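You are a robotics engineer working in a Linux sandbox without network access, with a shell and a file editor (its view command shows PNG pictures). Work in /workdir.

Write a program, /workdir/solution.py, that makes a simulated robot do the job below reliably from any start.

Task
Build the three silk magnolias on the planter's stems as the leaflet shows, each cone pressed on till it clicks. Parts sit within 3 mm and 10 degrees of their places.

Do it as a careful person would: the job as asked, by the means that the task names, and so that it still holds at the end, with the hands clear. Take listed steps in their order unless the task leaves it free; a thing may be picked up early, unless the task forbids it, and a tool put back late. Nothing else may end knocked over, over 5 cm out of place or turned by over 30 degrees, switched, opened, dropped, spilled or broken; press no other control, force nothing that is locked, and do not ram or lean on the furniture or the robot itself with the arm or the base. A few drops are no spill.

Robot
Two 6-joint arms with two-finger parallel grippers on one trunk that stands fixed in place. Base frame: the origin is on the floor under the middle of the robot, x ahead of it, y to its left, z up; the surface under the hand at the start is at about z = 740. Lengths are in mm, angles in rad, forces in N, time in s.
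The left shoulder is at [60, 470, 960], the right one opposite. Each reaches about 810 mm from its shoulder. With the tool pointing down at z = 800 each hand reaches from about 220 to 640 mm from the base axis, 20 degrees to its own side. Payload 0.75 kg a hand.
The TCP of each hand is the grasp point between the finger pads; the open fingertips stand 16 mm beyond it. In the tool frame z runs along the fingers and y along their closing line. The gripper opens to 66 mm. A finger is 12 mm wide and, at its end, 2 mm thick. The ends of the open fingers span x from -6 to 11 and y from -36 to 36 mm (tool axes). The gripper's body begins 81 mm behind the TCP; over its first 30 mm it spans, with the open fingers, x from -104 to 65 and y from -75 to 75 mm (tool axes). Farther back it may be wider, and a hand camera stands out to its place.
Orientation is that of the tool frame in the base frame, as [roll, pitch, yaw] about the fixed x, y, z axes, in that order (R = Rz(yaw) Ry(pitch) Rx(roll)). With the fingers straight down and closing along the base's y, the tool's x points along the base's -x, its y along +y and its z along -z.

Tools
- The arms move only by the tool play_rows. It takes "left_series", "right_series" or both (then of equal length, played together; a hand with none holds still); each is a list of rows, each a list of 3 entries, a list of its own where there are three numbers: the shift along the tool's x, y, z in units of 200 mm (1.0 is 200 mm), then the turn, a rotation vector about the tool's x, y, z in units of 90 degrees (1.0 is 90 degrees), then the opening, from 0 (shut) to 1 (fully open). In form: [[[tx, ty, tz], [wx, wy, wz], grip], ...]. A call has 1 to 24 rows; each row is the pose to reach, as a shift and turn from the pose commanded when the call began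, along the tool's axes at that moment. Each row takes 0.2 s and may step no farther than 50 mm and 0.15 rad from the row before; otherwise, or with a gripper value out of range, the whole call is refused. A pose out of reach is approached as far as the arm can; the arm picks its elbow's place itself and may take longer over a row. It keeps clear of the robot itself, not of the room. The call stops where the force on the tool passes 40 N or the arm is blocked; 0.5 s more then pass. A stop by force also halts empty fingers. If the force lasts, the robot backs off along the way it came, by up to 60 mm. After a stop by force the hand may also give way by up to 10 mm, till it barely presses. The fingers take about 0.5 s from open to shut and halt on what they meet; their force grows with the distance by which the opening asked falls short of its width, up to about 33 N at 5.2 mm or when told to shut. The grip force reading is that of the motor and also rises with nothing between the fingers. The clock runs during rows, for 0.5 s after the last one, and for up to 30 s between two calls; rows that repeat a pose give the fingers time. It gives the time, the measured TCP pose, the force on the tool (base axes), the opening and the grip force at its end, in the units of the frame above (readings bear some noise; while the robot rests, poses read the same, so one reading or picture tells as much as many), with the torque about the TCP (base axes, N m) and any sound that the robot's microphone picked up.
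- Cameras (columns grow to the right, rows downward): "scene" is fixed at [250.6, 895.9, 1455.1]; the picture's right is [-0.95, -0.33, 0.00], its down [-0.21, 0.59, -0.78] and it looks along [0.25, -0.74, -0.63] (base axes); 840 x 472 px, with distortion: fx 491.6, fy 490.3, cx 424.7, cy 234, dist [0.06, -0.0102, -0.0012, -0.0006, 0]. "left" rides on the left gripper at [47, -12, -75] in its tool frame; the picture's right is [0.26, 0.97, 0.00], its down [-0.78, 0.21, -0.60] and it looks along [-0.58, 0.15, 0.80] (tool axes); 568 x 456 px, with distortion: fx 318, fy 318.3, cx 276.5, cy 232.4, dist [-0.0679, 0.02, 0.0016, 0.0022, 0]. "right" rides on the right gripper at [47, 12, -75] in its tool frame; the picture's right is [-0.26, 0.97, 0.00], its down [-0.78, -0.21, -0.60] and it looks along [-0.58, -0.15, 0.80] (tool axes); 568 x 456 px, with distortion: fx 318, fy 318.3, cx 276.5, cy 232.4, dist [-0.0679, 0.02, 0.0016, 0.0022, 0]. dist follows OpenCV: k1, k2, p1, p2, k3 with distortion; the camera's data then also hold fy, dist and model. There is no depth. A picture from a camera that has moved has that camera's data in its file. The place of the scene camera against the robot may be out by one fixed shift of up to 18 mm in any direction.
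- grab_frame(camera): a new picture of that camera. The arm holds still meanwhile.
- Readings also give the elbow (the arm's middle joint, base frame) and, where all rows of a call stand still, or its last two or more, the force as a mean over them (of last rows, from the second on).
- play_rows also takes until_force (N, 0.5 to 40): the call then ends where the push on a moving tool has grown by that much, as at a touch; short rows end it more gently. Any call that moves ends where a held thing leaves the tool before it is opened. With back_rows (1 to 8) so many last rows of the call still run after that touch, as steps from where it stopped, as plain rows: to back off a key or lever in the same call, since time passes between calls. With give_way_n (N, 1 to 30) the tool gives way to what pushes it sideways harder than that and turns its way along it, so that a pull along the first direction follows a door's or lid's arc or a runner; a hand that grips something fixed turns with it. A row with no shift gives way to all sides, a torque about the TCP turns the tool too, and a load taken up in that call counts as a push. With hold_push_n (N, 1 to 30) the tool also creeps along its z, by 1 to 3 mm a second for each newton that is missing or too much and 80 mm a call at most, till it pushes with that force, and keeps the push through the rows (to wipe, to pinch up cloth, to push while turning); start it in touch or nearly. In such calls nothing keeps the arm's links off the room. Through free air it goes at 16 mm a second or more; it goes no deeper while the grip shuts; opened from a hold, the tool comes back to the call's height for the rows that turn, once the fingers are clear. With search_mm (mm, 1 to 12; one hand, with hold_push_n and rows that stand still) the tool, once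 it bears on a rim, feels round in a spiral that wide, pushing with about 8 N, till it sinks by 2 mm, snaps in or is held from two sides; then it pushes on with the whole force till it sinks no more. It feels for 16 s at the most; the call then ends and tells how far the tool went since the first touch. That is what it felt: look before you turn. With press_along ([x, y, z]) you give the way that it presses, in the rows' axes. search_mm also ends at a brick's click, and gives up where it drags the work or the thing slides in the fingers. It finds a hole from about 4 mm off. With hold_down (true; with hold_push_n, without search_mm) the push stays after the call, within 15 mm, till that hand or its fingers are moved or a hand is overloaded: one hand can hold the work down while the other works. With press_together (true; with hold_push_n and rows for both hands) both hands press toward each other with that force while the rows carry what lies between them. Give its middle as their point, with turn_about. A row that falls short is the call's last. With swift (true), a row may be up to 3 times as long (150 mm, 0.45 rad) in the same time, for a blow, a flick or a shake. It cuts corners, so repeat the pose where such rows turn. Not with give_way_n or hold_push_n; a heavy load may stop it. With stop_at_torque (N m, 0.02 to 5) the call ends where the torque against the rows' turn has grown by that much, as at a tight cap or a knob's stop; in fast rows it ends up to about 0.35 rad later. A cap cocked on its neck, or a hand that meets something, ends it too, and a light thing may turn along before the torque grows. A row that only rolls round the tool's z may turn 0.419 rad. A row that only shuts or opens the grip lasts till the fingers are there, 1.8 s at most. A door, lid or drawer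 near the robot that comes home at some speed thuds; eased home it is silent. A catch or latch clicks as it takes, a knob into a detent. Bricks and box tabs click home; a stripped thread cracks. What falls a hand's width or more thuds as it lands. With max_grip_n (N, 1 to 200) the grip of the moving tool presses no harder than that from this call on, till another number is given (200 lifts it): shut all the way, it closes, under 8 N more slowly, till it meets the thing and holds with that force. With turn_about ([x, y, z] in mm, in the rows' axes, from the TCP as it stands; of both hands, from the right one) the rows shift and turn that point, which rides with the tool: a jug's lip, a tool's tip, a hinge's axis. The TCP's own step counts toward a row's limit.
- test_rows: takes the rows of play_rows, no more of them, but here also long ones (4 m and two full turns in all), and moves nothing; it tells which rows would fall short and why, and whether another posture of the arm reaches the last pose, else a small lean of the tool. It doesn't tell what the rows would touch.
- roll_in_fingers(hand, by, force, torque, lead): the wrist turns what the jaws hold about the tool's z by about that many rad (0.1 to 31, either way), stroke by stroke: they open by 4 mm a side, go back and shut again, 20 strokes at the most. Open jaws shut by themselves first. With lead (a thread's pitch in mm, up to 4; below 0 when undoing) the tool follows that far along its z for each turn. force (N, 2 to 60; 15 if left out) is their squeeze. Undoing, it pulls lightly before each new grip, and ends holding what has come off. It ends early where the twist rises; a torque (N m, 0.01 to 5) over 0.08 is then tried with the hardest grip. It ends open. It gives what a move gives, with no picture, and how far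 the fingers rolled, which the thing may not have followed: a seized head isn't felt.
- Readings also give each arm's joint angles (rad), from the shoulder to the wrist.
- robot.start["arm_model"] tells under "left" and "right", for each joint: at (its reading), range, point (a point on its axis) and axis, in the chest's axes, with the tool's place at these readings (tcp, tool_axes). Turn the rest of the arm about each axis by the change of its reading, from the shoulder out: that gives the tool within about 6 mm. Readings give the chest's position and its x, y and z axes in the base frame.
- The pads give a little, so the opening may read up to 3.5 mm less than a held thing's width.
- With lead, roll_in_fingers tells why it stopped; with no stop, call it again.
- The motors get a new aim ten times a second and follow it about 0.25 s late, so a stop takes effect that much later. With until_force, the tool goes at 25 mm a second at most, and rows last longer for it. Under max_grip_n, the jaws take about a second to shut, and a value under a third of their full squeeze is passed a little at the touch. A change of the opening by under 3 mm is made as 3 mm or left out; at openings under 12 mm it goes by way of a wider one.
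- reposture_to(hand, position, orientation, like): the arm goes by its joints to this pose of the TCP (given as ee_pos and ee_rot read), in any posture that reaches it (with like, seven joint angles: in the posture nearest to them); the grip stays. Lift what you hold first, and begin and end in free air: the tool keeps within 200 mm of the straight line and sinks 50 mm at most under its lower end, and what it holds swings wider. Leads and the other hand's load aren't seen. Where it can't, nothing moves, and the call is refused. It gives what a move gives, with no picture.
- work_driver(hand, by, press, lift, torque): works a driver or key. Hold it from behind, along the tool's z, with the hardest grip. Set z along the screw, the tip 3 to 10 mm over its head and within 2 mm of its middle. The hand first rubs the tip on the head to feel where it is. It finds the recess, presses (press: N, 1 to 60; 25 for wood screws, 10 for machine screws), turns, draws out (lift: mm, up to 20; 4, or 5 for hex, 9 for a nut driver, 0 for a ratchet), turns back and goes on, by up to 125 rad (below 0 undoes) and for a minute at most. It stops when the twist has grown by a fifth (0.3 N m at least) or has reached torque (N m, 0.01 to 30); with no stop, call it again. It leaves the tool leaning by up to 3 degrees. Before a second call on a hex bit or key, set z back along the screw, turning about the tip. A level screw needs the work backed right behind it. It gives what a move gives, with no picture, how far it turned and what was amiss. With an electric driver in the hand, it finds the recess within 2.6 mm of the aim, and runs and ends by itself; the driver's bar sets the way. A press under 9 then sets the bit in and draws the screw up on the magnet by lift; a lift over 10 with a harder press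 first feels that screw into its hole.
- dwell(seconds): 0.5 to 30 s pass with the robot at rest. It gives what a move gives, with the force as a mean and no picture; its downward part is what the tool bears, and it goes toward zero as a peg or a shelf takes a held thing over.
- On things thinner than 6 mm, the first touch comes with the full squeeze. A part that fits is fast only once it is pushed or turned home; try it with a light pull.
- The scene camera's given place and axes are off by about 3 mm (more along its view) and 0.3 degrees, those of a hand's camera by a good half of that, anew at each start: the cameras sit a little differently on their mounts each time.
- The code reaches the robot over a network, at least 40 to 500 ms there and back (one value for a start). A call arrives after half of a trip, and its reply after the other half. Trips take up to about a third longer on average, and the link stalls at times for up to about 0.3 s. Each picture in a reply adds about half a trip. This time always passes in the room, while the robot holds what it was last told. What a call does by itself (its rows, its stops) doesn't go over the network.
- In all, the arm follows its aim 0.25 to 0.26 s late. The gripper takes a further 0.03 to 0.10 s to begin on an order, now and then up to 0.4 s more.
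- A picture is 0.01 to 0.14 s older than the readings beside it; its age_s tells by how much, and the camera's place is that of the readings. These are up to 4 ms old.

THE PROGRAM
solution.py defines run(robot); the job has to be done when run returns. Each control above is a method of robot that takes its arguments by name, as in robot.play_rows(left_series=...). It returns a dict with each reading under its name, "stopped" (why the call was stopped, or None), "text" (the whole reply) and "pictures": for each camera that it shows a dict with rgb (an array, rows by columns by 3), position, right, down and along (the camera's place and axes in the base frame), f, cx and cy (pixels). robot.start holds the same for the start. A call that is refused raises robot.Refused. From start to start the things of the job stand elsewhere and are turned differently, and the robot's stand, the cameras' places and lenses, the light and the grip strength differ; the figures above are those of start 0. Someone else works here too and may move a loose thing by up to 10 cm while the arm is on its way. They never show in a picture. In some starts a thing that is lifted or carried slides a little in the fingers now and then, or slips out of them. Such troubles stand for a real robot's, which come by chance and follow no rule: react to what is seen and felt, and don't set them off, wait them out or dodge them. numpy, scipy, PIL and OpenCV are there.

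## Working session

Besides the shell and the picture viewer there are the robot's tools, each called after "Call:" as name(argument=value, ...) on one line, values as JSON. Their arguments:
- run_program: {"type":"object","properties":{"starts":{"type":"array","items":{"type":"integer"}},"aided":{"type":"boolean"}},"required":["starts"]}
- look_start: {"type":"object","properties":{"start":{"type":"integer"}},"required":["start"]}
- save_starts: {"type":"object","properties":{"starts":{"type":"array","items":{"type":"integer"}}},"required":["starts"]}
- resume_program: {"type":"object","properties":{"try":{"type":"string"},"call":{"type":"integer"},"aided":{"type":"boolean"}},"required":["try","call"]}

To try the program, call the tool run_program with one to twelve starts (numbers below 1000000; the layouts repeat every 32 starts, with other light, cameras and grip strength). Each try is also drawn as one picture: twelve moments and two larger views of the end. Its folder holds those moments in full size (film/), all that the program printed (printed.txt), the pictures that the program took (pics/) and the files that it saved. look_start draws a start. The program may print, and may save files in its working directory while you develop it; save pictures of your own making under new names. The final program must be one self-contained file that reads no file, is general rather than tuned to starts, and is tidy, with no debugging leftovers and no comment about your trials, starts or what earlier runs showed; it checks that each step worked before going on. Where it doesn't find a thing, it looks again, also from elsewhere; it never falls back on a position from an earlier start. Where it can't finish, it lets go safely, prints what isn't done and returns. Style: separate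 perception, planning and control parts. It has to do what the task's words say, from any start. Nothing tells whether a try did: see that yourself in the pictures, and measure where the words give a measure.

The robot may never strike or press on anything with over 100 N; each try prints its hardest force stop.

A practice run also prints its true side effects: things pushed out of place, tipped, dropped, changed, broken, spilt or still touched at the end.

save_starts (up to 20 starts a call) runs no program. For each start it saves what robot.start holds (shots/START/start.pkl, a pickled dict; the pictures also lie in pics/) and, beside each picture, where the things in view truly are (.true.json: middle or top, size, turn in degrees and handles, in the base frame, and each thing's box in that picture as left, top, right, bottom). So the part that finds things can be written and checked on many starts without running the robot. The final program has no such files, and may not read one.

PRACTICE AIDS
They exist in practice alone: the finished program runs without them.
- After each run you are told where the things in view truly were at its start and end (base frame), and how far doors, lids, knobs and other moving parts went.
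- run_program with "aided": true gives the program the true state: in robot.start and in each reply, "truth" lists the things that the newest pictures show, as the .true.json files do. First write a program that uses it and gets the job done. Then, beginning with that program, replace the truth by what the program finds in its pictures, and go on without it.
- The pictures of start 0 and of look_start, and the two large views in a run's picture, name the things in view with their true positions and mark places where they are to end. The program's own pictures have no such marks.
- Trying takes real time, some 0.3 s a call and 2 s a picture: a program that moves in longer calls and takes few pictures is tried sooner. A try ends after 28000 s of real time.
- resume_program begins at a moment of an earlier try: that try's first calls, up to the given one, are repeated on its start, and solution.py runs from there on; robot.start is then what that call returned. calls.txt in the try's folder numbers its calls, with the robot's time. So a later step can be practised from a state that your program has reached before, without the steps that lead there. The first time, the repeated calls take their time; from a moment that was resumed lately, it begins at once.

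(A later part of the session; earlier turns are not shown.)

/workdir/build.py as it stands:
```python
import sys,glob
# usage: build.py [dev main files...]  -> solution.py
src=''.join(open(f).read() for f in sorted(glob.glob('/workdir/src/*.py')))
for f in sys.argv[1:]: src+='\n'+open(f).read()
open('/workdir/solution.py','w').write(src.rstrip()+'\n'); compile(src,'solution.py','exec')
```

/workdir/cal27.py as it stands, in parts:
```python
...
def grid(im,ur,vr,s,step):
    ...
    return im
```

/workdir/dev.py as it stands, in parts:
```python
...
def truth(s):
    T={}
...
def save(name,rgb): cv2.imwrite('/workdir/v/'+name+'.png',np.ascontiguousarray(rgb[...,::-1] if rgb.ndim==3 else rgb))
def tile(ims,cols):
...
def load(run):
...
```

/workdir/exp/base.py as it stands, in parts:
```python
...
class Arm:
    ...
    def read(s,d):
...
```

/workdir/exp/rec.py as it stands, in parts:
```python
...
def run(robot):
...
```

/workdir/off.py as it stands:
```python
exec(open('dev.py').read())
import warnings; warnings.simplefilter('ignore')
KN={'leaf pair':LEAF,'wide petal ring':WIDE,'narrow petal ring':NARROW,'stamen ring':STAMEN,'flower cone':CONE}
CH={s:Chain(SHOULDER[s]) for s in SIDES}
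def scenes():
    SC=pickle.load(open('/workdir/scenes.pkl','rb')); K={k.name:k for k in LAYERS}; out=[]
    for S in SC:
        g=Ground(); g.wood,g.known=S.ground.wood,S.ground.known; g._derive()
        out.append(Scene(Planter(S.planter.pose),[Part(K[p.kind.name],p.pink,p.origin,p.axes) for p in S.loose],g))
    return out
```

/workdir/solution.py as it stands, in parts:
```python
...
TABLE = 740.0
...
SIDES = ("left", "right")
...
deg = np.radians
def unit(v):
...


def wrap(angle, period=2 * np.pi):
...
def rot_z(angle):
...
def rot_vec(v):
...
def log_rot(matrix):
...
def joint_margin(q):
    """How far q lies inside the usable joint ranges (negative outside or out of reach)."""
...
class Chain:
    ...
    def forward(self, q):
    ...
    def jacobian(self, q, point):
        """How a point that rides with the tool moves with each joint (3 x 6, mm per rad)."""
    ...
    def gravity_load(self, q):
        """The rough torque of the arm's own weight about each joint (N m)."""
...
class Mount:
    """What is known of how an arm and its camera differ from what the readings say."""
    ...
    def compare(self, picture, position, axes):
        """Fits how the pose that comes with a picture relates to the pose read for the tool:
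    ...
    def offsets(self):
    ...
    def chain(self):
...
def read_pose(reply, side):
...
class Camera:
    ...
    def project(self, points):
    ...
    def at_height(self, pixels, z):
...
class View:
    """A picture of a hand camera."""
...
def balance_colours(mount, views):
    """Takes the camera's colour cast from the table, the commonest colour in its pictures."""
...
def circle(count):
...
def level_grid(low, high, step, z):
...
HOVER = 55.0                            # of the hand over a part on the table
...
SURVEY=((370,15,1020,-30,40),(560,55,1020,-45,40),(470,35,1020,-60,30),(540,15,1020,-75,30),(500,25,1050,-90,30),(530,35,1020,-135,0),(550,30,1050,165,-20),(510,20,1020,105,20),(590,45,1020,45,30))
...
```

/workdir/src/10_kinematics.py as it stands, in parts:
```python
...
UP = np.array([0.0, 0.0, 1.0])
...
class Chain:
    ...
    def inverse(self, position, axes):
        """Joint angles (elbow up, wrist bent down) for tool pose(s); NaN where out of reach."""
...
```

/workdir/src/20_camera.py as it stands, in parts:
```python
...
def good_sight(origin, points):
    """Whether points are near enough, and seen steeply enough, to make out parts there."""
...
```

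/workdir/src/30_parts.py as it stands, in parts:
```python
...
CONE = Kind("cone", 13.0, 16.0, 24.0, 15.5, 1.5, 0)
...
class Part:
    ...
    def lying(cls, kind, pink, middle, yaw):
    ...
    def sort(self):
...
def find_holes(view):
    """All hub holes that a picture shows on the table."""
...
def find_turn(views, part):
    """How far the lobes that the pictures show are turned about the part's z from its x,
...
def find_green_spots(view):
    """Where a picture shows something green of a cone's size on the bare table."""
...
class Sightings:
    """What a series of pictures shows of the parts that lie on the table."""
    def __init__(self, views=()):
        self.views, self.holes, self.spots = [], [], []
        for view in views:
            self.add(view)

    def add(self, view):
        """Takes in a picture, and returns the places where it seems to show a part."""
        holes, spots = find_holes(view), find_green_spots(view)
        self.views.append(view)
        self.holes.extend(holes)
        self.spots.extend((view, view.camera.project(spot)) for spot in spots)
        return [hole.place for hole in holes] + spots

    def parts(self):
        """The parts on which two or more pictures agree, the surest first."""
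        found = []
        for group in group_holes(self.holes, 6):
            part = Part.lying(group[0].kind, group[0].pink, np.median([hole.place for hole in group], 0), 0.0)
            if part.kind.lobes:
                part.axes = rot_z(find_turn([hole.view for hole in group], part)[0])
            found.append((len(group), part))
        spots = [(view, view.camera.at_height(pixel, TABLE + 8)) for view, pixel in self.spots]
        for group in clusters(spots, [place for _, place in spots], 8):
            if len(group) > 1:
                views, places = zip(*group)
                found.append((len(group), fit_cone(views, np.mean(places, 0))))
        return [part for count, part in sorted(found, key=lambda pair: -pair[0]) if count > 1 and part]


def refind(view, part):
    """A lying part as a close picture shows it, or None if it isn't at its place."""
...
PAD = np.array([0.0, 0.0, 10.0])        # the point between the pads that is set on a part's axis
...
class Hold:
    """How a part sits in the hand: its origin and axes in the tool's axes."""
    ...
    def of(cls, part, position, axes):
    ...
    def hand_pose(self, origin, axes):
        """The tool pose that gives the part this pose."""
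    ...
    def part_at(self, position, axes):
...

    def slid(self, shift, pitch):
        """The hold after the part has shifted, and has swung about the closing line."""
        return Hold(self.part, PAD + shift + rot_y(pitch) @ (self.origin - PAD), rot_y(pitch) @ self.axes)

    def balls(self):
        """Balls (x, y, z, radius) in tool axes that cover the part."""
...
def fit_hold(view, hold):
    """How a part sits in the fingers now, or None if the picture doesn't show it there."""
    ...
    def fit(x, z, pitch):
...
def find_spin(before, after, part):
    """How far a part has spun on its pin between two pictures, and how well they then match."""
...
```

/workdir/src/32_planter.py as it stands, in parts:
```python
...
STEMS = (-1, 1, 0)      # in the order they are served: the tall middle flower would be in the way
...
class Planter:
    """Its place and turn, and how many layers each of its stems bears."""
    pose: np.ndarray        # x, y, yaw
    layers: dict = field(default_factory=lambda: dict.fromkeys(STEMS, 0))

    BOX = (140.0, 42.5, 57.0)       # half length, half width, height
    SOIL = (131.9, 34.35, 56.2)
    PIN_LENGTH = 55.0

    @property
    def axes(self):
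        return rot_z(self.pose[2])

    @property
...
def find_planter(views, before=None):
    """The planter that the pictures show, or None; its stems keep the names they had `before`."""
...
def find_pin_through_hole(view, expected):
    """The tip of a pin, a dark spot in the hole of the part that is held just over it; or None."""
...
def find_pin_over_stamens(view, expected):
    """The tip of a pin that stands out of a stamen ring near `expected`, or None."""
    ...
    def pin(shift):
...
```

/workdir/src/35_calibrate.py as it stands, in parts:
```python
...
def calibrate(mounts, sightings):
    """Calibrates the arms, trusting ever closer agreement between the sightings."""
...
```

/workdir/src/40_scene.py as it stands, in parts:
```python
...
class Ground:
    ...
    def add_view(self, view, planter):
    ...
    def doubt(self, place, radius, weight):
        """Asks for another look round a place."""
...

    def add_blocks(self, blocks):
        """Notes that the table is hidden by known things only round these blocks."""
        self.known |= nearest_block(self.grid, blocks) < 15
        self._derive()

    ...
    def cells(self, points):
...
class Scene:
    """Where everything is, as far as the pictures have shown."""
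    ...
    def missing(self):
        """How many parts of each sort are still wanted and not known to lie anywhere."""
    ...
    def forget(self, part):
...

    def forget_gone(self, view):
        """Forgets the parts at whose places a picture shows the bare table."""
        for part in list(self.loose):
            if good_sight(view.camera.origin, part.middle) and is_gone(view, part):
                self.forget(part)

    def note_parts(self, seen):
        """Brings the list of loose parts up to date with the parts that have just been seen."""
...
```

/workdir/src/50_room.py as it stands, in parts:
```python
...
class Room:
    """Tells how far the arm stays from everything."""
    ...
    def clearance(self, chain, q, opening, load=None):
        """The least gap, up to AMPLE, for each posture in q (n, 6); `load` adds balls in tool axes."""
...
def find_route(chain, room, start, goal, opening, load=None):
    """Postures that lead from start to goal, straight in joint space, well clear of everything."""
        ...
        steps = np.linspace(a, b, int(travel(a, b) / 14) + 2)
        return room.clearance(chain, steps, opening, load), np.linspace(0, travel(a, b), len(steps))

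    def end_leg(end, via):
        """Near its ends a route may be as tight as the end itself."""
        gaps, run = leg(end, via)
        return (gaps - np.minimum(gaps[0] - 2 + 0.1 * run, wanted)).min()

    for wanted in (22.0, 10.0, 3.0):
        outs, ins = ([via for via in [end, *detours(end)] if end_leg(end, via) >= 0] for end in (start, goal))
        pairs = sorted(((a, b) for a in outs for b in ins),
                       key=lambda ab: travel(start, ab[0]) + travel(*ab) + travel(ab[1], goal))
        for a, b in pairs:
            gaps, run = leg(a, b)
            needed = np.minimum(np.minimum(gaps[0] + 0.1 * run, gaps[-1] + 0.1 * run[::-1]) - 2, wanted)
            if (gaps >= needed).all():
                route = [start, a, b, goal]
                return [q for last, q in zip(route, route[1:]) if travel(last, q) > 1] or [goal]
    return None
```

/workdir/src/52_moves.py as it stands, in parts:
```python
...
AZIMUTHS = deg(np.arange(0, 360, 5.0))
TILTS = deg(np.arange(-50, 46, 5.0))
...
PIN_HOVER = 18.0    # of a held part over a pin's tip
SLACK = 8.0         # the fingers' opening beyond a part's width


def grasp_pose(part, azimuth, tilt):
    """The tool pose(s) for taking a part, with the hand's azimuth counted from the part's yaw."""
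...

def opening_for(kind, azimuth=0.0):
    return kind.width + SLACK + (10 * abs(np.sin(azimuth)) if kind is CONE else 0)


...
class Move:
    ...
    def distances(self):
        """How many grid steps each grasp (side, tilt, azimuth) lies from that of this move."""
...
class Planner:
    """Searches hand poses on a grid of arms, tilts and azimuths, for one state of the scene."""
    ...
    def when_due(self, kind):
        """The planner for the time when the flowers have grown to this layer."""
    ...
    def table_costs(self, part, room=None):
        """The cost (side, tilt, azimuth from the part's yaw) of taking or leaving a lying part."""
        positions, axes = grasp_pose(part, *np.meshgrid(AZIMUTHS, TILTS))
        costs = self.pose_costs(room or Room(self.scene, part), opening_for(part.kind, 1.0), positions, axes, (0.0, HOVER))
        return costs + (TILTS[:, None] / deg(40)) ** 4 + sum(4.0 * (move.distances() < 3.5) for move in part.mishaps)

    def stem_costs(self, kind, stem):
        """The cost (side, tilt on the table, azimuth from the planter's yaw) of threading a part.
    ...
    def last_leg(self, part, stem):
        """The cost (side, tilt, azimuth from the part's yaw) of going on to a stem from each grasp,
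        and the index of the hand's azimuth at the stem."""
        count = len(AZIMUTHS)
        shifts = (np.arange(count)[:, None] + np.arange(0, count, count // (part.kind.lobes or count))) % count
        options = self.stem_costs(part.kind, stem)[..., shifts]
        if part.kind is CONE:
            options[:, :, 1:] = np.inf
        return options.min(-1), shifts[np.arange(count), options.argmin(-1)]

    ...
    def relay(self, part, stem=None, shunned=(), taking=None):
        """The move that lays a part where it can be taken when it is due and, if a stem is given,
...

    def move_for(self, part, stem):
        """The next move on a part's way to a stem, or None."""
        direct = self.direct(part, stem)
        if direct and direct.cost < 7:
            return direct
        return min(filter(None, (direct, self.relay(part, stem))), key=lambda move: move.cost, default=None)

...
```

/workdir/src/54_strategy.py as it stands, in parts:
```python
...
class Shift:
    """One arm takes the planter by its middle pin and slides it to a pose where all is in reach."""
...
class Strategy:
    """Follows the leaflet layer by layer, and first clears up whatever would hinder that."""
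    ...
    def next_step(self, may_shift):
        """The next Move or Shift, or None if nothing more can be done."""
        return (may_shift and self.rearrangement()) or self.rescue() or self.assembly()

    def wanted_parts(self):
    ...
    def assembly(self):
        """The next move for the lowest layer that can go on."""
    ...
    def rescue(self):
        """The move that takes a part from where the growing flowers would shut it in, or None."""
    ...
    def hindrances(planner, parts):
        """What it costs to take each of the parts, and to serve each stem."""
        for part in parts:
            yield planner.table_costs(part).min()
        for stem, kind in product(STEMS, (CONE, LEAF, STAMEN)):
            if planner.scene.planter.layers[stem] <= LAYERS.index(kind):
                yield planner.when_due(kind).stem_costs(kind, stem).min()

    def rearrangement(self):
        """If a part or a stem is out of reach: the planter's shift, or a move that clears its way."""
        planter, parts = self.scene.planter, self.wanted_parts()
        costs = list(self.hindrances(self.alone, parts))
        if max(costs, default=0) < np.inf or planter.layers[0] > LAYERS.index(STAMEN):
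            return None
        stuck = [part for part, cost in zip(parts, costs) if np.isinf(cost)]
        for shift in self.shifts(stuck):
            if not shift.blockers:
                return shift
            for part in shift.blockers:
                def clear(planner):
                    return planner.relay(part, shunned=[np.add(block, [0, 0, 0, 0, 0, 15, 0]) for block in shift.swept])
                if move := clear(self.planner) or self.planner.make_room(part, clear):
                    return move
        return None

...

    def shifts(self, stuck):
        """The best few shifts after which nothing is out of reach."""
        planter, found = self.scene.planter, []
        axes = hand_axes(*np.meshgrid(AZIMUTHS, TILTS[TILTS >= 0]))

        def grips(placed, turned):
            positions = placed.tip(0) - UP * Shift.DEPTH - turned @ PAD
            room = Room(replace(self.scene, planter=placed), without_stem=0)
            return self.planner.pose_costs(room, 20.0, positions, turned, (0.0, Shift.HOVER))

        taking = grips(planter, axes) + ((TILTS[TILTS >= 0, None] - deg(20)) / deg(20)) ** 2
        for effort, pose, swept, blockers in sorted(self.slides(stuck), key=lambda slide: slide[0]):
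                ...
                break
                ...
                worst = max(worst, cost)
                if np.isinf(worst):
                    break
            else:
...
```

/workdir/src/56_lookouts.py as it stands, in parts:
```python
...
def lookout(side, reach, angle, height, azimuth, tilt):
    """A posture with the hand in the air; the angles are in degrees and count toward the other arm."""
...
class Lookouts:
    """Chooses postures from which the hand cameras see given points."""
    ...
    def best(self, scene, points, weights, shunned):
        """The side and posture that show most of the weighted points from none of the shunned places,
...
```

```bash
cd /workdir && export OMP_NUM_THREADS=1 OPENBLAS_NUM_THREADS=1; (timeout 570 python3 plan_all.py $(seq 0 15) > o1.txt 2>&1 & timeout 570 python3 plan_all.py $(seq 16 31) > o2.txt 2>&1; wait); cat o1.txt o2.txt
```

```text
0 OK 21 lL> SHIFT[l -38,-14,-12] lL1 lR2 lR> lL1 wL0 wL3 wL0 nL1 nR1 nR> nL1 sL1 sL3 sL5 cR3 cR> cL3 cL> cL3 18s
1 OK 17 lR1 lL1 lR3 wL0 wL2 wL1 nR0 nR> nL0 nR3 sL1 sR1 sL1 cR3 cL3 cR> cR2 14s
2 OK 24 sR> SHIFT[r -38,14,-12] lL> cR> lR1 lL1 lR1 wL0 wL> wL> wR2 wL1 nR1 nR> nL1 nR0 sR1 sL1 sR1 cR3 cL> cL3 cR> cR3 29s
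3 LEFT ['stamen ring', 'cone'] 16 lR1 lL8 lR3 wL7 wL> wR2 wL> wR1 nR0 nR> nL7 nR1 sR1 sR1 cR4 cR4 28s
4 OK 18 lL1 lR2 lLNOROUTE4 wL0 wL> wR1 wL1 nL1 nR1 nR> nL1 sL1 sR1 sR> sL1 cR3 cL3 cR4 14s
5 OK 20 lR1 lL4 lR> lL1 wL0 wL4 wL0 nR0 nR> nL4 nR8 sL1 sL6 sR> sL1 cR5 cR> cL3 cL> cL3 17s
6 OK 23 sR> nL> SHIFT[l -38,14,12] cL> lL1 lR1 lR> lL1 wL0 wL1 wL1 nL1 nR1 nR> nL1 sL1 sR1 sL2 cR5 cL> cL3 cL> cL3 28s
7 OK 17 lR1 lL2 lR2 wL0 wL2 wL1 nR0 nL2 nR2 sL0 sL2 sR1 cR3 cR> cL3 cR> cR3 13s
8 OK 18 lL1 lR1 lR> lL1 wL0 wL> wR1 wL1 nR1 nL1 nR> nL1 sL1 sR2 sL1 cR3 cL5 cR4 13s
9 OK 21 sR> lR1 lL1 lR> lR1 wL0 wL> wR1 wL1 nR0 nR> nL1 nR1 sR1 sL3 sR1 cR3 cR> cL3 cL> cL3 15s
10 OK 18 lR1 lL4 lR3 wL2 wL> wR1 wR2 nR0 nR> nL2 nR1 sR1 sL2 sL> sR1 cR3 cL3 cR5 12s
11 OK 20 sL> SHIFT[l -38,14,-12] sL> cR> lR1 lL1 lR2 wL0 wL2 wL0 nR0 nL1 nR1 sL0 sL2 sL1 cR3 cL5 cR> cR3 24s
12 OK 21 lR> lR1 lL1 lR1 wL0 wL> wR1 wL> wR1 nR0 nR> nL1 nR1 sR0 sL1 sR1 cR6 cL> cR3 cR> cR2 18s
13 OK 22 SHIFT[l -31,-26,12] cL> lL1 lR1 lR> lL1 wL0 wL2 wL1 nL1 nR1 nR> nL1 sL0 sR1 sL3 cL> cL3 cR> cR3 cL> cL3 22s
14 OK 20 SHIFT[r -25,0,0] lR1 lR6 lL1 wL0 wL> wL> wR9 wL1 nR0 nR3 nR0 sL1 sL> sR4 sL1 cL3 cL6 cL> cL3 25s
15 OK 19 lL1 lR> lL1 lR> lL1 wL0 wL1 wL0 nL1 nL1 nR> nL1 sL0 sL1 sL3 cL3 cL3 cL> cL3 14s
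16 OK 21 lL1 lR3 lR> lL1 wL0 wL0 wL0 nR1 nR> nL1 nR> nL1 sL0 sL1 sL1 cL> cL3 cL> cL3 cR> cL3 19s
17 OK 20 lL> cR> lL1 lR1 lR> lL1 wL0 wL2 wL1 nR0 nL1 nR> nL1 sR1 sL1 sL1 cL3 cR3 cL> cL3 16s
18 OK 18 lR1 lL1 lR> lL1 wL0 wL3 wL1 nR0 nR> nL1 nR> nL1 sL1 sR1 sL1 cL3 cL3 cL5 14s
19 OK 20 cL> lL1 lL> lL1 lR3 wL0 wL1 wL0 nR1 nR> nL1 nR4 sL0 sL1 sL1 cL4 cL> cL3 cL> cL3 14s
20 OK 18 cL> lL1 lR1 lR> lL1 wL0 wL2 wL1 nR0 nL1 nR3 sL0 sR1 sL1 cL4 cL5 cL> cL3 15s
21 OK 21 SHIFT[l -54,45,0] lR0 lL1 lL> lL1 wL0 wL1 wL1 nR0 nL1 nR> nL1 sR0 sL0 sL1 cL> cL3 cR> cR3 cR> cR3 19s
22 OK 17 lR1 lL1 lR4 wL0 wL> wR1 wR2 nR0 nR> nL1 nR1 sR0 sL1 sR1 cR3 cL3 cL3 14s
23 OK 16 lL1 lR2 lR4 wL0 wL> wR1 wL3 nL1 nR1 nR3 sL1 sR1 sL3 cR2 cR3 cR5 13s
24 OK 18 lL1 lR1 lR2 wL0 wL> wR1 wR4 nR0 nR> nL1 nR2 sR1 sL1 sR2 cR3 cL4 cL> cL2 13s
25 OK 17 lL1 lR1 lR2 wL0 wL> wR1 wL1 nR1 nR1 nR1 sL1 sR1 sL2 cL3 cR5 cR> cR3 15s
26 OK 21 SHIFT[l -55,0,-12] lL> lL0 lR1 lR> lL1 wL0 wL2 wL0 nL1 nR1 nR> nL1 sL1 sR1 sL1 cL3 cL> cL3 cR> cL3 18s
27 OK 20 lL1 lR1 lR> lL1 wL0 wL1 wL1 nL1 nR1 nR> nL1 sL1 sR1 sL3 cL> cL3 cL> cL3 cL> cL3 15s
28 OK 20 SHIFT[l -40,0,0] cR> lR1 lL1 lR3 wL0 wL1 wL1 nR0 nL2 nR2 sR1 sL1 sL2 cL> cL3 cL> cL3 cR> cR2 21s
29 OK 17 lL1 lR1 lR2 wL0 wL> wL> wR1 wL3 nR0 nL2 nR1 sL0 sR1 sR1 cR4 cL5 cL6 20s
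30 OK 19 sL> lL1 lR1 lL6 wL0 wL> wR1 wL3 nR0 nL2 nR3 sL0 sR1 sL3 cR3 cR> cL3 cL> cL2 15s
31 OK 21 lR1 lL1 lR> lL1 wL0 wL> wR1 wL1 nR0 nR> nL1 nR> nL1 sR1 sL1 sL2 cL3 cR> cR3 cR> cR2 18s
```

```bash
cd /workdir && export OMP_NUM_THREADS=1 OPENBLAS_NUM_THREADS=1; cat > t2.py <<'E'
exec(open('off.py').read())
SC=scenes()
for s in range(32):
    S=SC[s]; T=Strategy(S,CH); c=np.array(list(T.hindrances(T.alone,S.loose))); print(s,'parts',np.sort(c[:15])[-3:],'stems',c[15:])
S=SC[4]
for k in range(3):
    m=Strategy(S,CH).next_step(True); p=m.part
    if k<2: S.loose.remove(p); S.planter.layers[m.stem]+=1
ch=CH[m.side]; pos,ax=grasp_pose(p,m.azimuth,m.tilt); h=Hold.of(p,pos,ax); a=ch.inverse(pos+HOVER*UP,ax)
pos2,ax2=h.hand_pose(m.goal.origin,m.goal.axes); b=ch.inverse(pos2+(55+18)*UP,ax2); r=lookout(m.side,*REST)
print(a,b,pos,pos2,S.planter.pose,Room(S,p).clearance(ch,np.array([a,b]),13,h.balls()),find_route(ch,Room(S,p),a,b,13,h.balls()),find_route(ch,Room(S),r,a,30))
E
python3 t2.py
```

```text
0 parts [0.24 0.44 1.18] stems [0.72  inf  inf 0.37 0.2  0.17 0.23 0.22 0.2 ]
1 parts [0.1  0.1  0.12] stems [0.34 0.19 0.16 0.23 0.2  0.17 0.21 0.33 0.29]
2 parts [0.25 1.55  inf] stems [0.38 0.19 0.16 0.36 0.2  0.17 0.21 0.17 0.16]
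3 parts [0.16 0.28 1.86] stems [0.22 1.78 1.74 0.37 0.2  0.17 0.22 0.49 0.47]
4 parts [0.12 0.28 0.97] stems [0.36 0.2  0.17 0.22 0.5  0.46 0.23 0.17 0.16]
5 parts [0.17 0.25 0.62] stems [0.34 0.19 0.16 0.77 1.95 4.09 0.22 0.17 0.16]
6 parts [0.32 1.47  inf] stems [0.31 0.19 0.17 0.34 0.21 0.18 0.35 0.17 0.16]
7 parts [0.23 0.29 0.47] stems [0.27 0.79 0.81 0.37 0.2  0.17 0.22 0.17 0.16]
8 parts [0.15 0.36 0.38] stems [0.37 0.2  0.17 0.3  0.21 0.18 0.23 0.22 0.2 ]
9 parts [0.23 0.29 1.91] stems [0.37 0.2  0.17 0.37 0.2  0.17 0.22 0.23 0.21]
10 parts [0.21 0.42 1.76] stems [0.22 0.95 0.83 0.36 0.2  0.17 0.23 0.18 0.18]
11 parts [0.22 1.59  inf] stems [0.37 0.2  0.17 0.38 0.2  0.17 0.22 0.24 0.23]
12 parts [0.17 0.24 1.91] stems [0.32 0.19 0.16 0.38 0.2  0.17 0.22 0.27 0.24]
13 parts [1.01 2.81  inf] stems [0.36 0.21 0.17 0.25 0.41 0.43 0.32 0.17 0.16]
14 parts [0.2  0.41 0.52] stems [0.37 0.2  0.17 0.81 2.13  inf 0.22 0.17 0.16]
15 parts [0.37 0.6  2.17] stems [0.36 0.21 0.17 0.38 0.2  0.18 0.36 0.18 0.16]
16 parts [0.14 0.32 0.95] stems [0.24 0.19 0.21 0.35 0.21 0.18 0.36 0.17 0.16]
17 parts [0.25 0.43 1.5 ] stems [0.35 0.21 0.18 0.36 0.19 0.16 0.33 0.17 0.16]
18 parts [0.12 0.25 0.62] stems [0.37 0.2  0.17 0.25 0.19 0.16 0.22 0.31 0.29]
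19 parts [0.94 2.13 2.17] stems [0.37 0.2  0.17 0.34 0.22 0.18 0.21 0.18 0.17]
20 parts [0.38 0.87 1.07] stems [0.34 0.21 0.18 0.38 0.19 0.17 0.22 0.17 0.16]
21 parts [0.26 2.29  inf] stems [0.36 0.2  0.17 0.35 0.19 0.16 0.28 0.17 0.16]
22 parts [0.23 0.31 2.18] stems [0.36 0.19 0.16 0.37 0.2  0.17 0.21 0.53 0.49]
23 parts [0.12 0.14 1.05] stems [0.37 0.2  0.17 0.24 0.45 0.42 0.21 1.   0.98]
24 parts [0.13 0.13 0.43] stems [0.37 0.19 0.16 0.38 0.19 0.16 0.22 0.9  0.78]
25 parts [0.15 0.2  0.73] stems [0.32 0.2  0.16 0.31 0.21 0.18 0.23 0.17 0.16]
26 parts [0.12 0.6  0.94] stems [0.81  inf  inf 0.35 0.2  0.18 0.25 0.17 0.16]
27 parts [0.22 0.5  1.57] stems [0.3  0.2  0.18 0.31 0.19 0.17 0.35 0.18 0.17]
28 parts [0.15 4.39  inf] stems [0.35 0.21 0.18 0.36 0.19 0.16 0.21 0.17 0.16]
29 parts [0.19 0.23 0.25] stems [0.36 0.19 0.16 0.36 0.2  0.17 0.21 0.25 0.22]
30 parts [0.13 0.13 0.54] stems [0.37 0.19 0.16 0.38 0.19 0.16 0.21 1.06 1.03]
31 parts [0.16 0.27 0.33] stems [0.34 0.19 0.16 0.37 0.2  0.17 0.22 0.43 0.39]
[-0.16  1.07  0.78 -0.5   1.78 -0.8 ] [-0.81  0.71  0.86  0.55  1.11  2.19] [531.07 297.96 760.61] [563.57  81.89 920.61] [570.    82.    -1.38] [-4.39  9.52] None [array([-0.16,  1.07,  0.78, -0.5 ,  1.78, -0.8 ])]
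```

```bash
cd /workdir && python3 - <<'E'
s=open('src/54_strategy.py').read()
s=s.replace('''        return (may_shift and self.rearrangement()) or self.rescue() or self.assembly()
''','''        return ((may_shift and self.rearrangement(6.0)) or self.rescue() or self.assembly()
                or (may_shift and self.rearrangement(2.5)) or None)
''')
s=s.replace("yield planner.when_due(kind).stem_costs(kind, stem).min()","yield 4 * planner.when_due(kind).stem_costs(kind, stem).min()")
s=s.replace('''    def rearrangement(self):
        """If a part or a stem is out of reach: the planter's shift, or a move that clears its way."""''','''    def rearrangement(self, limit):
        """If a part or a stem costs more than the limit: the planter's shift, or a move that clears its way."""''')
s=s.replace("if max(costs, default=0) < np.inf or","if max(costs, default=0) < limit or")
s=s.replace("if np.isinf(cost)]\n        for shift in self.shifts(stuck):","if cost >= limit]\n        for shift in self.shifts(stuck, limit):")
s=s.replace('''    def shifts(self, stuck):
        """The best few shifts after which nothing is out of reach."""''','''    def shifts(self, stuck, limit):
        """The best few shifts after which nothing costs as much as the limit."""''')
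s=s.replace("                if np.isinf(worst):\n","                if worst >= limit:\n")
open('src/54_strategy.py','w').write(s)
s=open('src/50_room.py').read()
s=s.replace("gaps[0] - 2 + 0.1 * run, wanted","gaps[0] - 2 + growth * run, wanted")
s=s.replace("for wanted in (22.0, 10.0, 3.0):","for wanted, growth in ((22.0, 0.1), (10.0, 0.1), (3.0, 0.05), (0.0, 0.0)):")
s=s.replace("np.minimum(gaps[0] + 0.1 * run, gaps[-1] + 0.1 * run[::-1])","np.minimum(gaps[0] + growth * run, gaps[-1] + growth * run[::-1])")
open('src/50_room.py','w').write(s)
E
export OMP_NUM_THREADS=1 OPENBLAS_NUM_THREADS=1; (timeout 570 python3 plan_all.py 0 2 3 4 5 6  > o1.txt 2>&1 & timeout 570 python3 plan_all.py 11 13 14 21 26 28 > o2.txt 2>&1; wait); cat o1.txt o2.txt; tail -5 runs/013_start1/calls.txt | cut -c1-300; python3 - <<'E'
import pickle,numpy as np
L=pickle.load(open('/workdir/runs/013_start1/log.pkl','rb'))
n,k,d=L[78]; print({a:b for a,b in k.items() if 'series' not in a},np.round([r[0]+r[1] for r in k['left_series']],2)[:5],d['text'][:900])
E
```

```text
0 OK 21 lL> SHIFT[l -38,-14,-12] lL1 lR2 lR> lL1 wL0 wL3 wL0 nL1 nR1 nR> nL1 sL1 sL3 sL5 cR3 cR> cL3 cL> cL3 19s
2 OK 24 sR> SHIFT[r -38,14,-12] lL> cR> lR1 lL1 lR1 wL0 wL> wL> wR2 wL1 nR1 nR> nL1 nR0 sR1 sL1 sR1 cR3 cL> cL3 cR> cR3 29s
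3 OK 20 SHIFT[r -20,35,0] lR1 lL4 lR3 wL1 wL> wL> wR1 wL> wR2 nR0 nR> nL1 nR2 sR1 sL1 sR2 cL3 cR4 cR4 19s
4 OK 18 lL1 lR2 lL4 wL0 wL> wR1 wL1 nL1 nR1 nR> nL1 sL1 sR1 sR> sL1 cR3 cL3 cR4 16s
5 OK 20 SHIFT[l -52,19,0] lR1 lL1 lR4 wL0 wL1 wL0 nR0 nR> nL1 nR3 sL1 sL1 sR3 cR> cR3 cR> cL3 cL> cL3 16s
6 OK 23 sR> nL> SHIFT[l -38,14,12] cL> lL1 lR1 lR> lL1 wL0 wL1 wL1 nL1 nR1 nR> nL1 sL1 sR1 sL2 cR5 cL> cL3 cL> cL3 27s
11 OK 20 sL> SHIFT[l -38,14,-12] sL> cR> lR1 lL1 lR2 wL0 wL2 wL0 nR0 nL1 nR1 sL0 sL2 sL1 cR3 cL5 cR> cR3 24s
13 OK 22 SHIFT[l -31,-26,12] cL> lL1 lR1 lR> lL1 wL0 wL2 wL1 nL1 nR1 nR> nL1 sL0 sR1 sL3 cL> cL3 cR> cR3 cL> cL3 19s
14 OK 20 SHIFT[r -20,-35,-12] lR1 lR2 lL5 wL0 wL> wL> wR8 wL2 nR0 nR2 nR0 sL1 sR3 sL2 cL3 cL> cR3 cL> cL3 24s
21 OK 21 SHIFT[l -54,45,0] lR0 lL1 lL> lL1 wL0 wL1 wL1 nR0 nL1 nR> nL1 sR0 sL0 sL1 cL> cL3 cR> cR3 cR> cR3 19s
26 OK 20 SHIFT[l -52,-19,-12] cR> lL1 lR1 lR> lL1 wL0 wL3 wL0 nL1 nR1 nR> nL1 sL1 sR1 sL1 cR3 cL3 cL> cL3 18s
28 OK 20 SHIFT[l -40,0,0] cR> lR1 lL1 lR3 wL0 wL1 wL1 nR0 nL2 nR2 sR1 sL1 sL2 cL> cL3 cL> cL3 cR> cR2 21s
74 97.8 s grab_frame
75 101.8 s play_rows
76 105.9 s play_rows
77 106.0 s grab_frame
78 107.3 s play_rows
{'swift': True} [[ 0.08 -0.01 -0.37 -0.    0.01 -0.  ]
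 [ 0.07 -0.05 -0.64 -0.    0.01  0.  ]
 [-0.03 -0.19 -0.49  0.01 -0.05 -0.18]
 [-0.09 -0.33 -0.44  0.03 -0.09 -0.36]
 [-0.15 -0.46 -0.41  0.06 -0.12 -0.53]] t: 107.3
left_ee_pos: [470.1, -56.8, 965.0]
left_ee_rot: [3.124, -0.566, -0.677]
left_wrist_force: [-12.9, 16.6, -2.7]
left_ft_torque: [0.16, 0.05, -0.01]
left_grip_width: 50.0
left_finger_force: 0.0
left_joint angles: [0.946, 0.843, 0.0, 0.667, -0.143, 1.084, -2.847]
left_elbow: [213.9, 256.0, 1115.2]
right_ee_pos: [353.0, -445.0, 1068.7]
right_ee_rot: [-3.138, 0.416, -1.96]
right_wrist_force: [3.1, 0.1, 2.9]
right_ft_torque: [0.0, 0.25, 0.12]
right_grip_width: 65.8
right_finger_force: 0.1
right_joint angles: [-0.185, -0.305, 0.0, 1.918, 0.408, 1.447, -1.401]
right_elbow: [27.0, -463.9, 1264.0]
left joints allow a turn about the tool's z of: [0.175, -5.76]
chest position: [-0.1, -0.0, 960.0]
chest axes: [[1.0, 0.0, 0.0], [0.0, 1.0, 0.0], [0.0, 0.0, 1.0]]
stops so far: 1, the hardest at 40 N
stopped in row 3 (left hand): the force on the tool passed its limit at 40 N (the readings are fr
```

```bash
cd /workdir && ls runs/013_start1/pics | head -20; ls -la runs/013_start7/log.pkl; df -h . | tail -1; python3 - <<'E'
import pickle,numpy as np,cv2,glob
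L=pickle.load(open('/workdir/runs/013_start1/log.pkl','rb'))
print([i for i,l in enumerate(L) if l[0]=='grab_frame'][:10])
f=sorted(glob.glob('/workdir/runs/013_start1/pics/*left.*g'))[1]; i=[i for i,l in enumerate(L) if l[0]=='grab_frame'][0]
print(f,np.abs(cv2.imread(f)[...,::-1].astype(int)-L[i][2]['pictures']['left']['rgb']).max()); print(L[i][2]['truth'][:3])
E
```

```text
000_left.json
000_left.png
000_right.json
000_right.png
000_scene.json
000_scene.png
007_left.json
007_left.png
010_left.json
010_left.png
012_left.json
012_left.png
014_left.json
014_left.png
017_left.json
017_left.png
019_left.json
019_left.png
021_left.json
021_left.png
-rw-r--r-- 1 agent agent 66597032 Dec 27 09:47 runs/013_start7/log.pkl
/dev/vda        252G  2.5G   79G   4% /
[6, 8, 10, 12, 14, 16, 18, 20, 22, 25]
/workdir/runs/013_start1/pics/007_left.png 0
[{'name': 'stem planter', 'centre': [547.0, 29.0, 847.0], 'size': [280.0, 85.0, 214.0], 'yaw': -120.0, 'tilt': 0, 'foot_top_z': [740.0, 954.0]}, {'name': 'leaf pair', 'centre': [559.0, 224.0, 746.0], 'size': [118.0, 33.0, 12.0], 'yaw': -5.0, 'tilt': 0, 'foot_top_z': [740.0, 752.0]}, {'name': 'wide petal ring', 'centre': [333.0, 315.0, 751.0], 'size': [109.0, 103.0, 23.0], 'yaw': -77.0, 'tilt': 0, 'foot_top_z': [740.0, 763.0]}]
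```

```bash
cd /workdir && cat > src/60_arm.py <<'E'


# =============================================================================
# Control: the arms
# =============================================================================

FULL_OPENING = 66.0


class Trouble(Exception):
    """A step did not go as planned; the caller may look again and retry."""


class Stopped(Trouble):
    """The robot ended a move early."""


class JointLag:
    """Learns how far each soft joint trails its command: a sag under load plus friction."""

    SAG = np.array([0.0, -2.9, -3.0, -3.0, -3.0, 0.0]) * 1e-3       # rad per N m
    FRICTION = np.array([2.2, 6.5, 5.5, 3.2, 5.0, 3.0]) * 1e-3      # rad, without load
    FRICTION_GROWTH = np.array([0.0, 0.16, 0.22, 0.0, 0.0, 0.0])    # per N m

    def __init__(self):
        prior = np.array([1 / 1.0e-3, 1 / 2.5e-3]) ** 2
        self.normal = np.tile(np.diag(prior), (6, 1, 1))
        self.moment = prior * np.stack([self.SAG, self.FRICTION], -1)

    def _terms(self, load, direction):
        return np.stack([load, direction * (1 + self.FRICTION_GROWTH * abs(load))], -1)

    def predict(self, load, direction):
        factors = np.linalg.solve(self.normal, self.moment[..., None])[..., 0]
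        return (self._terms(load, direction) * factors).sum(-1)

    def learn(self, load, direction, lag, moved):
        terms = self._terms(load, direction)
        miss = lag - self.predict(load, direction)
        weight = moved / (2e-3 ** 2 + miss ** 2)
        self.normal += weight[:, None, None] * terms[:, :, None] * terms[:, None, :]
        self.moment += (weight * lag)[:, None] * terms


class Arm:
    """One arm, driven in true joint angles: readings plus the calibrated offsets."""

    COMPLIANCE = np.array([4.0, 2.9, 3.0, 10.0, 10.0, 10.0]) * 1e-6     # rad per N mm

    def __init__(self, robot, side):
        self.robot, self.side = robot, side
        self.mount = Mount(side, robot.start)
        self.nominal = self.mount.nominal
        self.lag = JointLag()
        self.direction = np.ones(6)     # in which each joint moved last
        self.force = np.zeros(3)        # that the hand is told to exert
        self.opening = FULL_OPENING
        self.heard = []
        self._read(robot.start)
        self.command = self.reading.copy()

    @property
    def q(self):
        return self.reading + self.mount.offsets

    @property
    def pose(self):
        return self.mount.chain.forward(self.q)

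    def _read(self, reply):
        self.reply = reply
        self.reading = self.nominal.inverse(*read_pose(reply, self.side))
        self.width = reply[self.side + "_grip_width"]
        if reply.get("heard"):
            self.heard.append(reply["heard"])

    def _call(self, name, **arguments):
        try:
            self._read(getattr(self.robot, name)(**arguments))
        except self.robot.Refused as refusal:
            raise Trouble(f"the {self.side} arm refused a move: {refusal}") from None

    def anchor(self):
        """Sets the commanded pose outright, a little above where the hand is."""
        position, axes = self.nominal.forward(self.reading)
        position = position + 15 * UP
        self._call("reposture_to", hand=self.side, position=position.tolist(),
                   orientation=Rotation.from_matrix(axes).as_euler("xyz").tolist())
        self.command = self.nominal.inverse(position, axes)

    def play(self, commands, opening=None, swift=False):
        """Sends joint commands as rows of tool poses."""
        self.opening = self.opening if opening is None else opening
        commands = self._subdivide(commands, 3 if swift else 1)
        for first in range(0, len(commands), 24):
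            batch = commands[first:first + 24]
            origin, frame = self.nominal.forward(self.command)
            positions, axes = self.nominal.forward(batch)
            shifts, turns = (positions - origin) @ frame / 200, log_rot(frame.T @ axes) / (np.pi / 2)
            rows = [[*pair, self.opening / FULL_OPENING] for pair in zip(shifts.tolist(), turns.tolist())]
            self._call("play_rows", swift=swift, **{self.side + "_series": rows})
            self.command = batch[-1]
            if self.reply["stopped"] or "out of reach" in self.reply["text"]:
                self.command, self.force = self.reading.copy(), np.zeros(3)
                raise Stopped(f"the {self.side} arm was stopped: {self.reply['stopped'] or 'out of reach'}")

    def _span(self, a, b, count=8):
        """The tool's greatest shift and turn in one of `count` equal steps between two postures."""
        positions, axes = self.nominal.forward(np.linspace(a, b, count + 1))
        return (np.linalg.norm(np.diff(positions, axis=0), axis=1).max(),
                np.linalg.norm(log_rot(np.swapaxes(axes[:-1], 1, 2) @ axes[1:]), axis=1).max())

    def _subdivide(self, commands, stretch):
        out = [self.command]
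        for command in commands:
            count = 1
            while (np.divide(self._span(out[-1], command, count), stretch) > (49, 0.147)).any():
                count += 1
            out.extend(np.linspace(out[-1], command, count + 1)[1:])
        return np.array(out[1:])

    def _preload(self, q):
        """How far the commands lead the joints for the hand to exert its force."""
        position, axes = self.mount.chain.forward(q)
        return self.COMPLIANCE * (self.force @ self.mount.chain.jacobian(q, position + axes @ PAD))

    def follow(self, path, opening=None, free=True, swift=False):
        """Moves through true joint postures, one a row, leading each joint by its lag.

        Joints that need not move keep their command, so that their friction holds them.
        Only moves in `free` air teach the lag."""
        began = turning_point = self.q
        command, commands = self.command - self._preload(began), []
        for q in path:
            moving = abs(q - turning_point) > 5e-4
            self.direction = np.where(moving, np.sign(q - turning_point), self.direction)
            turning_point = np.where(moving, q, turning_point)
            lead = self.lag.predict(self.nominal.gravity_load(q), self.direction)
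            command = np.where(moving, q - self.mount.offsets + lead, command)
            commands.append(command + self._preload(q))
        self.play(commands + commands[-1:], opening, swift)
        if free:
            self.lag.learn(self.nominal.gravity_load(self.q), self.direction, self.command - self.reading,
                           (self.q - began) * self.direction > 0.01)

    def push(self, force):
        """Has the hand exert this force (N) on what it holds, from now on."""
        before, self.force = self._preload(self.q), np.array(force, float)
        self.play([self.command + share * (self._preload(self.q) - before) for share in (0.5, 1.0, 1.0)])

    def grip(self, opening):
        self.play([self.command], opening)

    def look(self):
        picture = self.robot.grab_frame(camera=self.side)["pictures"][self.side]
        self.mount.compare(picture, *read_pose(self.reply, self.side))
        view = View(picture, self.mount, self.width)
        self.reading = view.reading
        return view

    def posture(self, position, axes):
        q = self.mount.chain.inverse(position, axes)
        if joint_margin(q) < -0.03:
            raise Trouble(f"a pose is out of the {self.side} arm's reach")
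        return q

    def glide(self, postures, pace=1.0, opening=None):
        """Moves straight in joint space through the postures, easing in and out.

        It goes slowly where the elbow is nearly stretched, as friction reads as a great force there."""
        path = [self.q]
        for goal in postures:
            start = path[-1]
            shares = np.linspace(0, 1, 41)
            stretched = np.clip(1.5 - (start + shares[1:, None] * (goal - start))[:, 2], 0, 1)
            rows = np.maximum(max(np.divide(self._span(start, goal), (55, 0.3))) * 8 * (1 + stretched),
                              abs(goal - start)[2] / 0.16 * (1 + 2 * stretched)) / pace / 40
            rows = np.r_[0, np.cumsum(rows + 1e-6)]
            count = int(np.ceil(rows[-1])) + 1
            even = np.linspace(0.4, rows[-1] - 0.4, count - 1) if rows[-1] > 1 else [rows[-1] / 2]
            path.extend(start + share * (goal - start) for share in np.interp([*even, rows[-1]], rows, shares))
        path.insert(-1, 0.2 * path[-2] + 0.8 * path[-1])
        self.follow(path[1:], opening, swift=True)

    def travel(self, room, goal, opening=None, load=None):
        """Goes to a posture by a route that is clear of everything."""
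        def go(pace):
            route = find_route(self.mount.chain, room, self.q, goal, max(opening or 0, self.width), load)
            if route is None:
                raise Trouble(f"there is no clear route for the {self.side} arm")
            self.glide(route, pace, opening)

        go(1.0 if load is None else 0.75)

    def slide(self, position, axes, step=12.0, opening=None, free=True):
        """Moves the hand along a straight line."""
        start, start_axes = self.pose
        twist = log_rot(axes @ start_axes.T)
        count = int(max(np.linalg.norm(position - start), 100 * np.linalg.norm(twist)) / step) + 1
        shares = np.r_[np.arange(1, count) / count, 1 - 0.3 / count, 1.0][:, None]
        path = self.mount.chain.inverse(start + shares * (position - start), rot_vec(shares * twist) @ start_axes)
        if (joint_margin(path).min() < min(joint_margin(self.q), 0) - 0.05
                or abs(np.diff(path, axis=0, prepend=[self.q])).max() > 0.5):
            raise Trouble(f"a line is out of the {self.side} arm's reach")
        self.follow(path, opening, free)

    def trim(self, point, target, across, height, tries):
        """Brings a point (in tool axes) onto a target by small steps.

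        The wrist joints do the level part, as they step finest; the shoulder sets the height."""
        def damped(slopes, miss):
            return np.linalg.solve(slopes.T @ slopes + 100 * np.eye(len(miss)), slopes.T @ miss)

        for _ in range(tries):
            position, axes = self.pose
            miss = target - position - axes @ point
            if np.linalg.norm(miss[:2]) < across and abs(miss[2]) < height:
                break
            slopes, step = self.mount.chain.jacobian(self.q, target - miss), np.zeros(6)
            step[3:5] = damped(slopes[:2, 3:5], miss[:2])
            if abs(miss[2] - slopes[2] @ step) > height:
                step[[1, 3, 4]] = damped(slopes[:, [1, 3, 4]], miss)
            self.follow([self.q + 0.9 * step], free=False)

    def sink(self, depth):
        """Lowers the hand by the shoulder alone, which keeps it from straying sideways."""
        step = np.eye(6)[1] * -depth / self.mount.chain.jacobian(self.q, self.pose[0])[2, 1]
        self.follow([self.q + share * step for share in (0.25, 0.5, 0.75, 1.0)], free=False)
E
cat > src/62_hand.py <<'E'


# =============================================================================
# Control: what a hand does with the parts
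# =============================================================================

class PinLost(Trouble):
    """A pin isn't where it was measured."""


class Hand:
    """The steps of the work, for one arm; each checks its outcome and raises Trouble if that is amiss."""

    PIN_GAP = 3.0                   # between a held part and the pin while they are lined up
    TURN_TOLERANCE = deg(4)
    PRESSES = range(4, 33, 4)       # N, on a cone

    def __init__(self, arm, scene):
        self.arm, self.scene = arm, scene
        self.move = self.hold = None
        self.clear_height = 0.0     # to which the tool must rise straight up before it goes elsewhere
        self.pin_errors = {}        # by stem: how far this arm has found the pin from where it was expected

    @property
    def held(self):
        return self.hold.part_at(*self.arm.pose)

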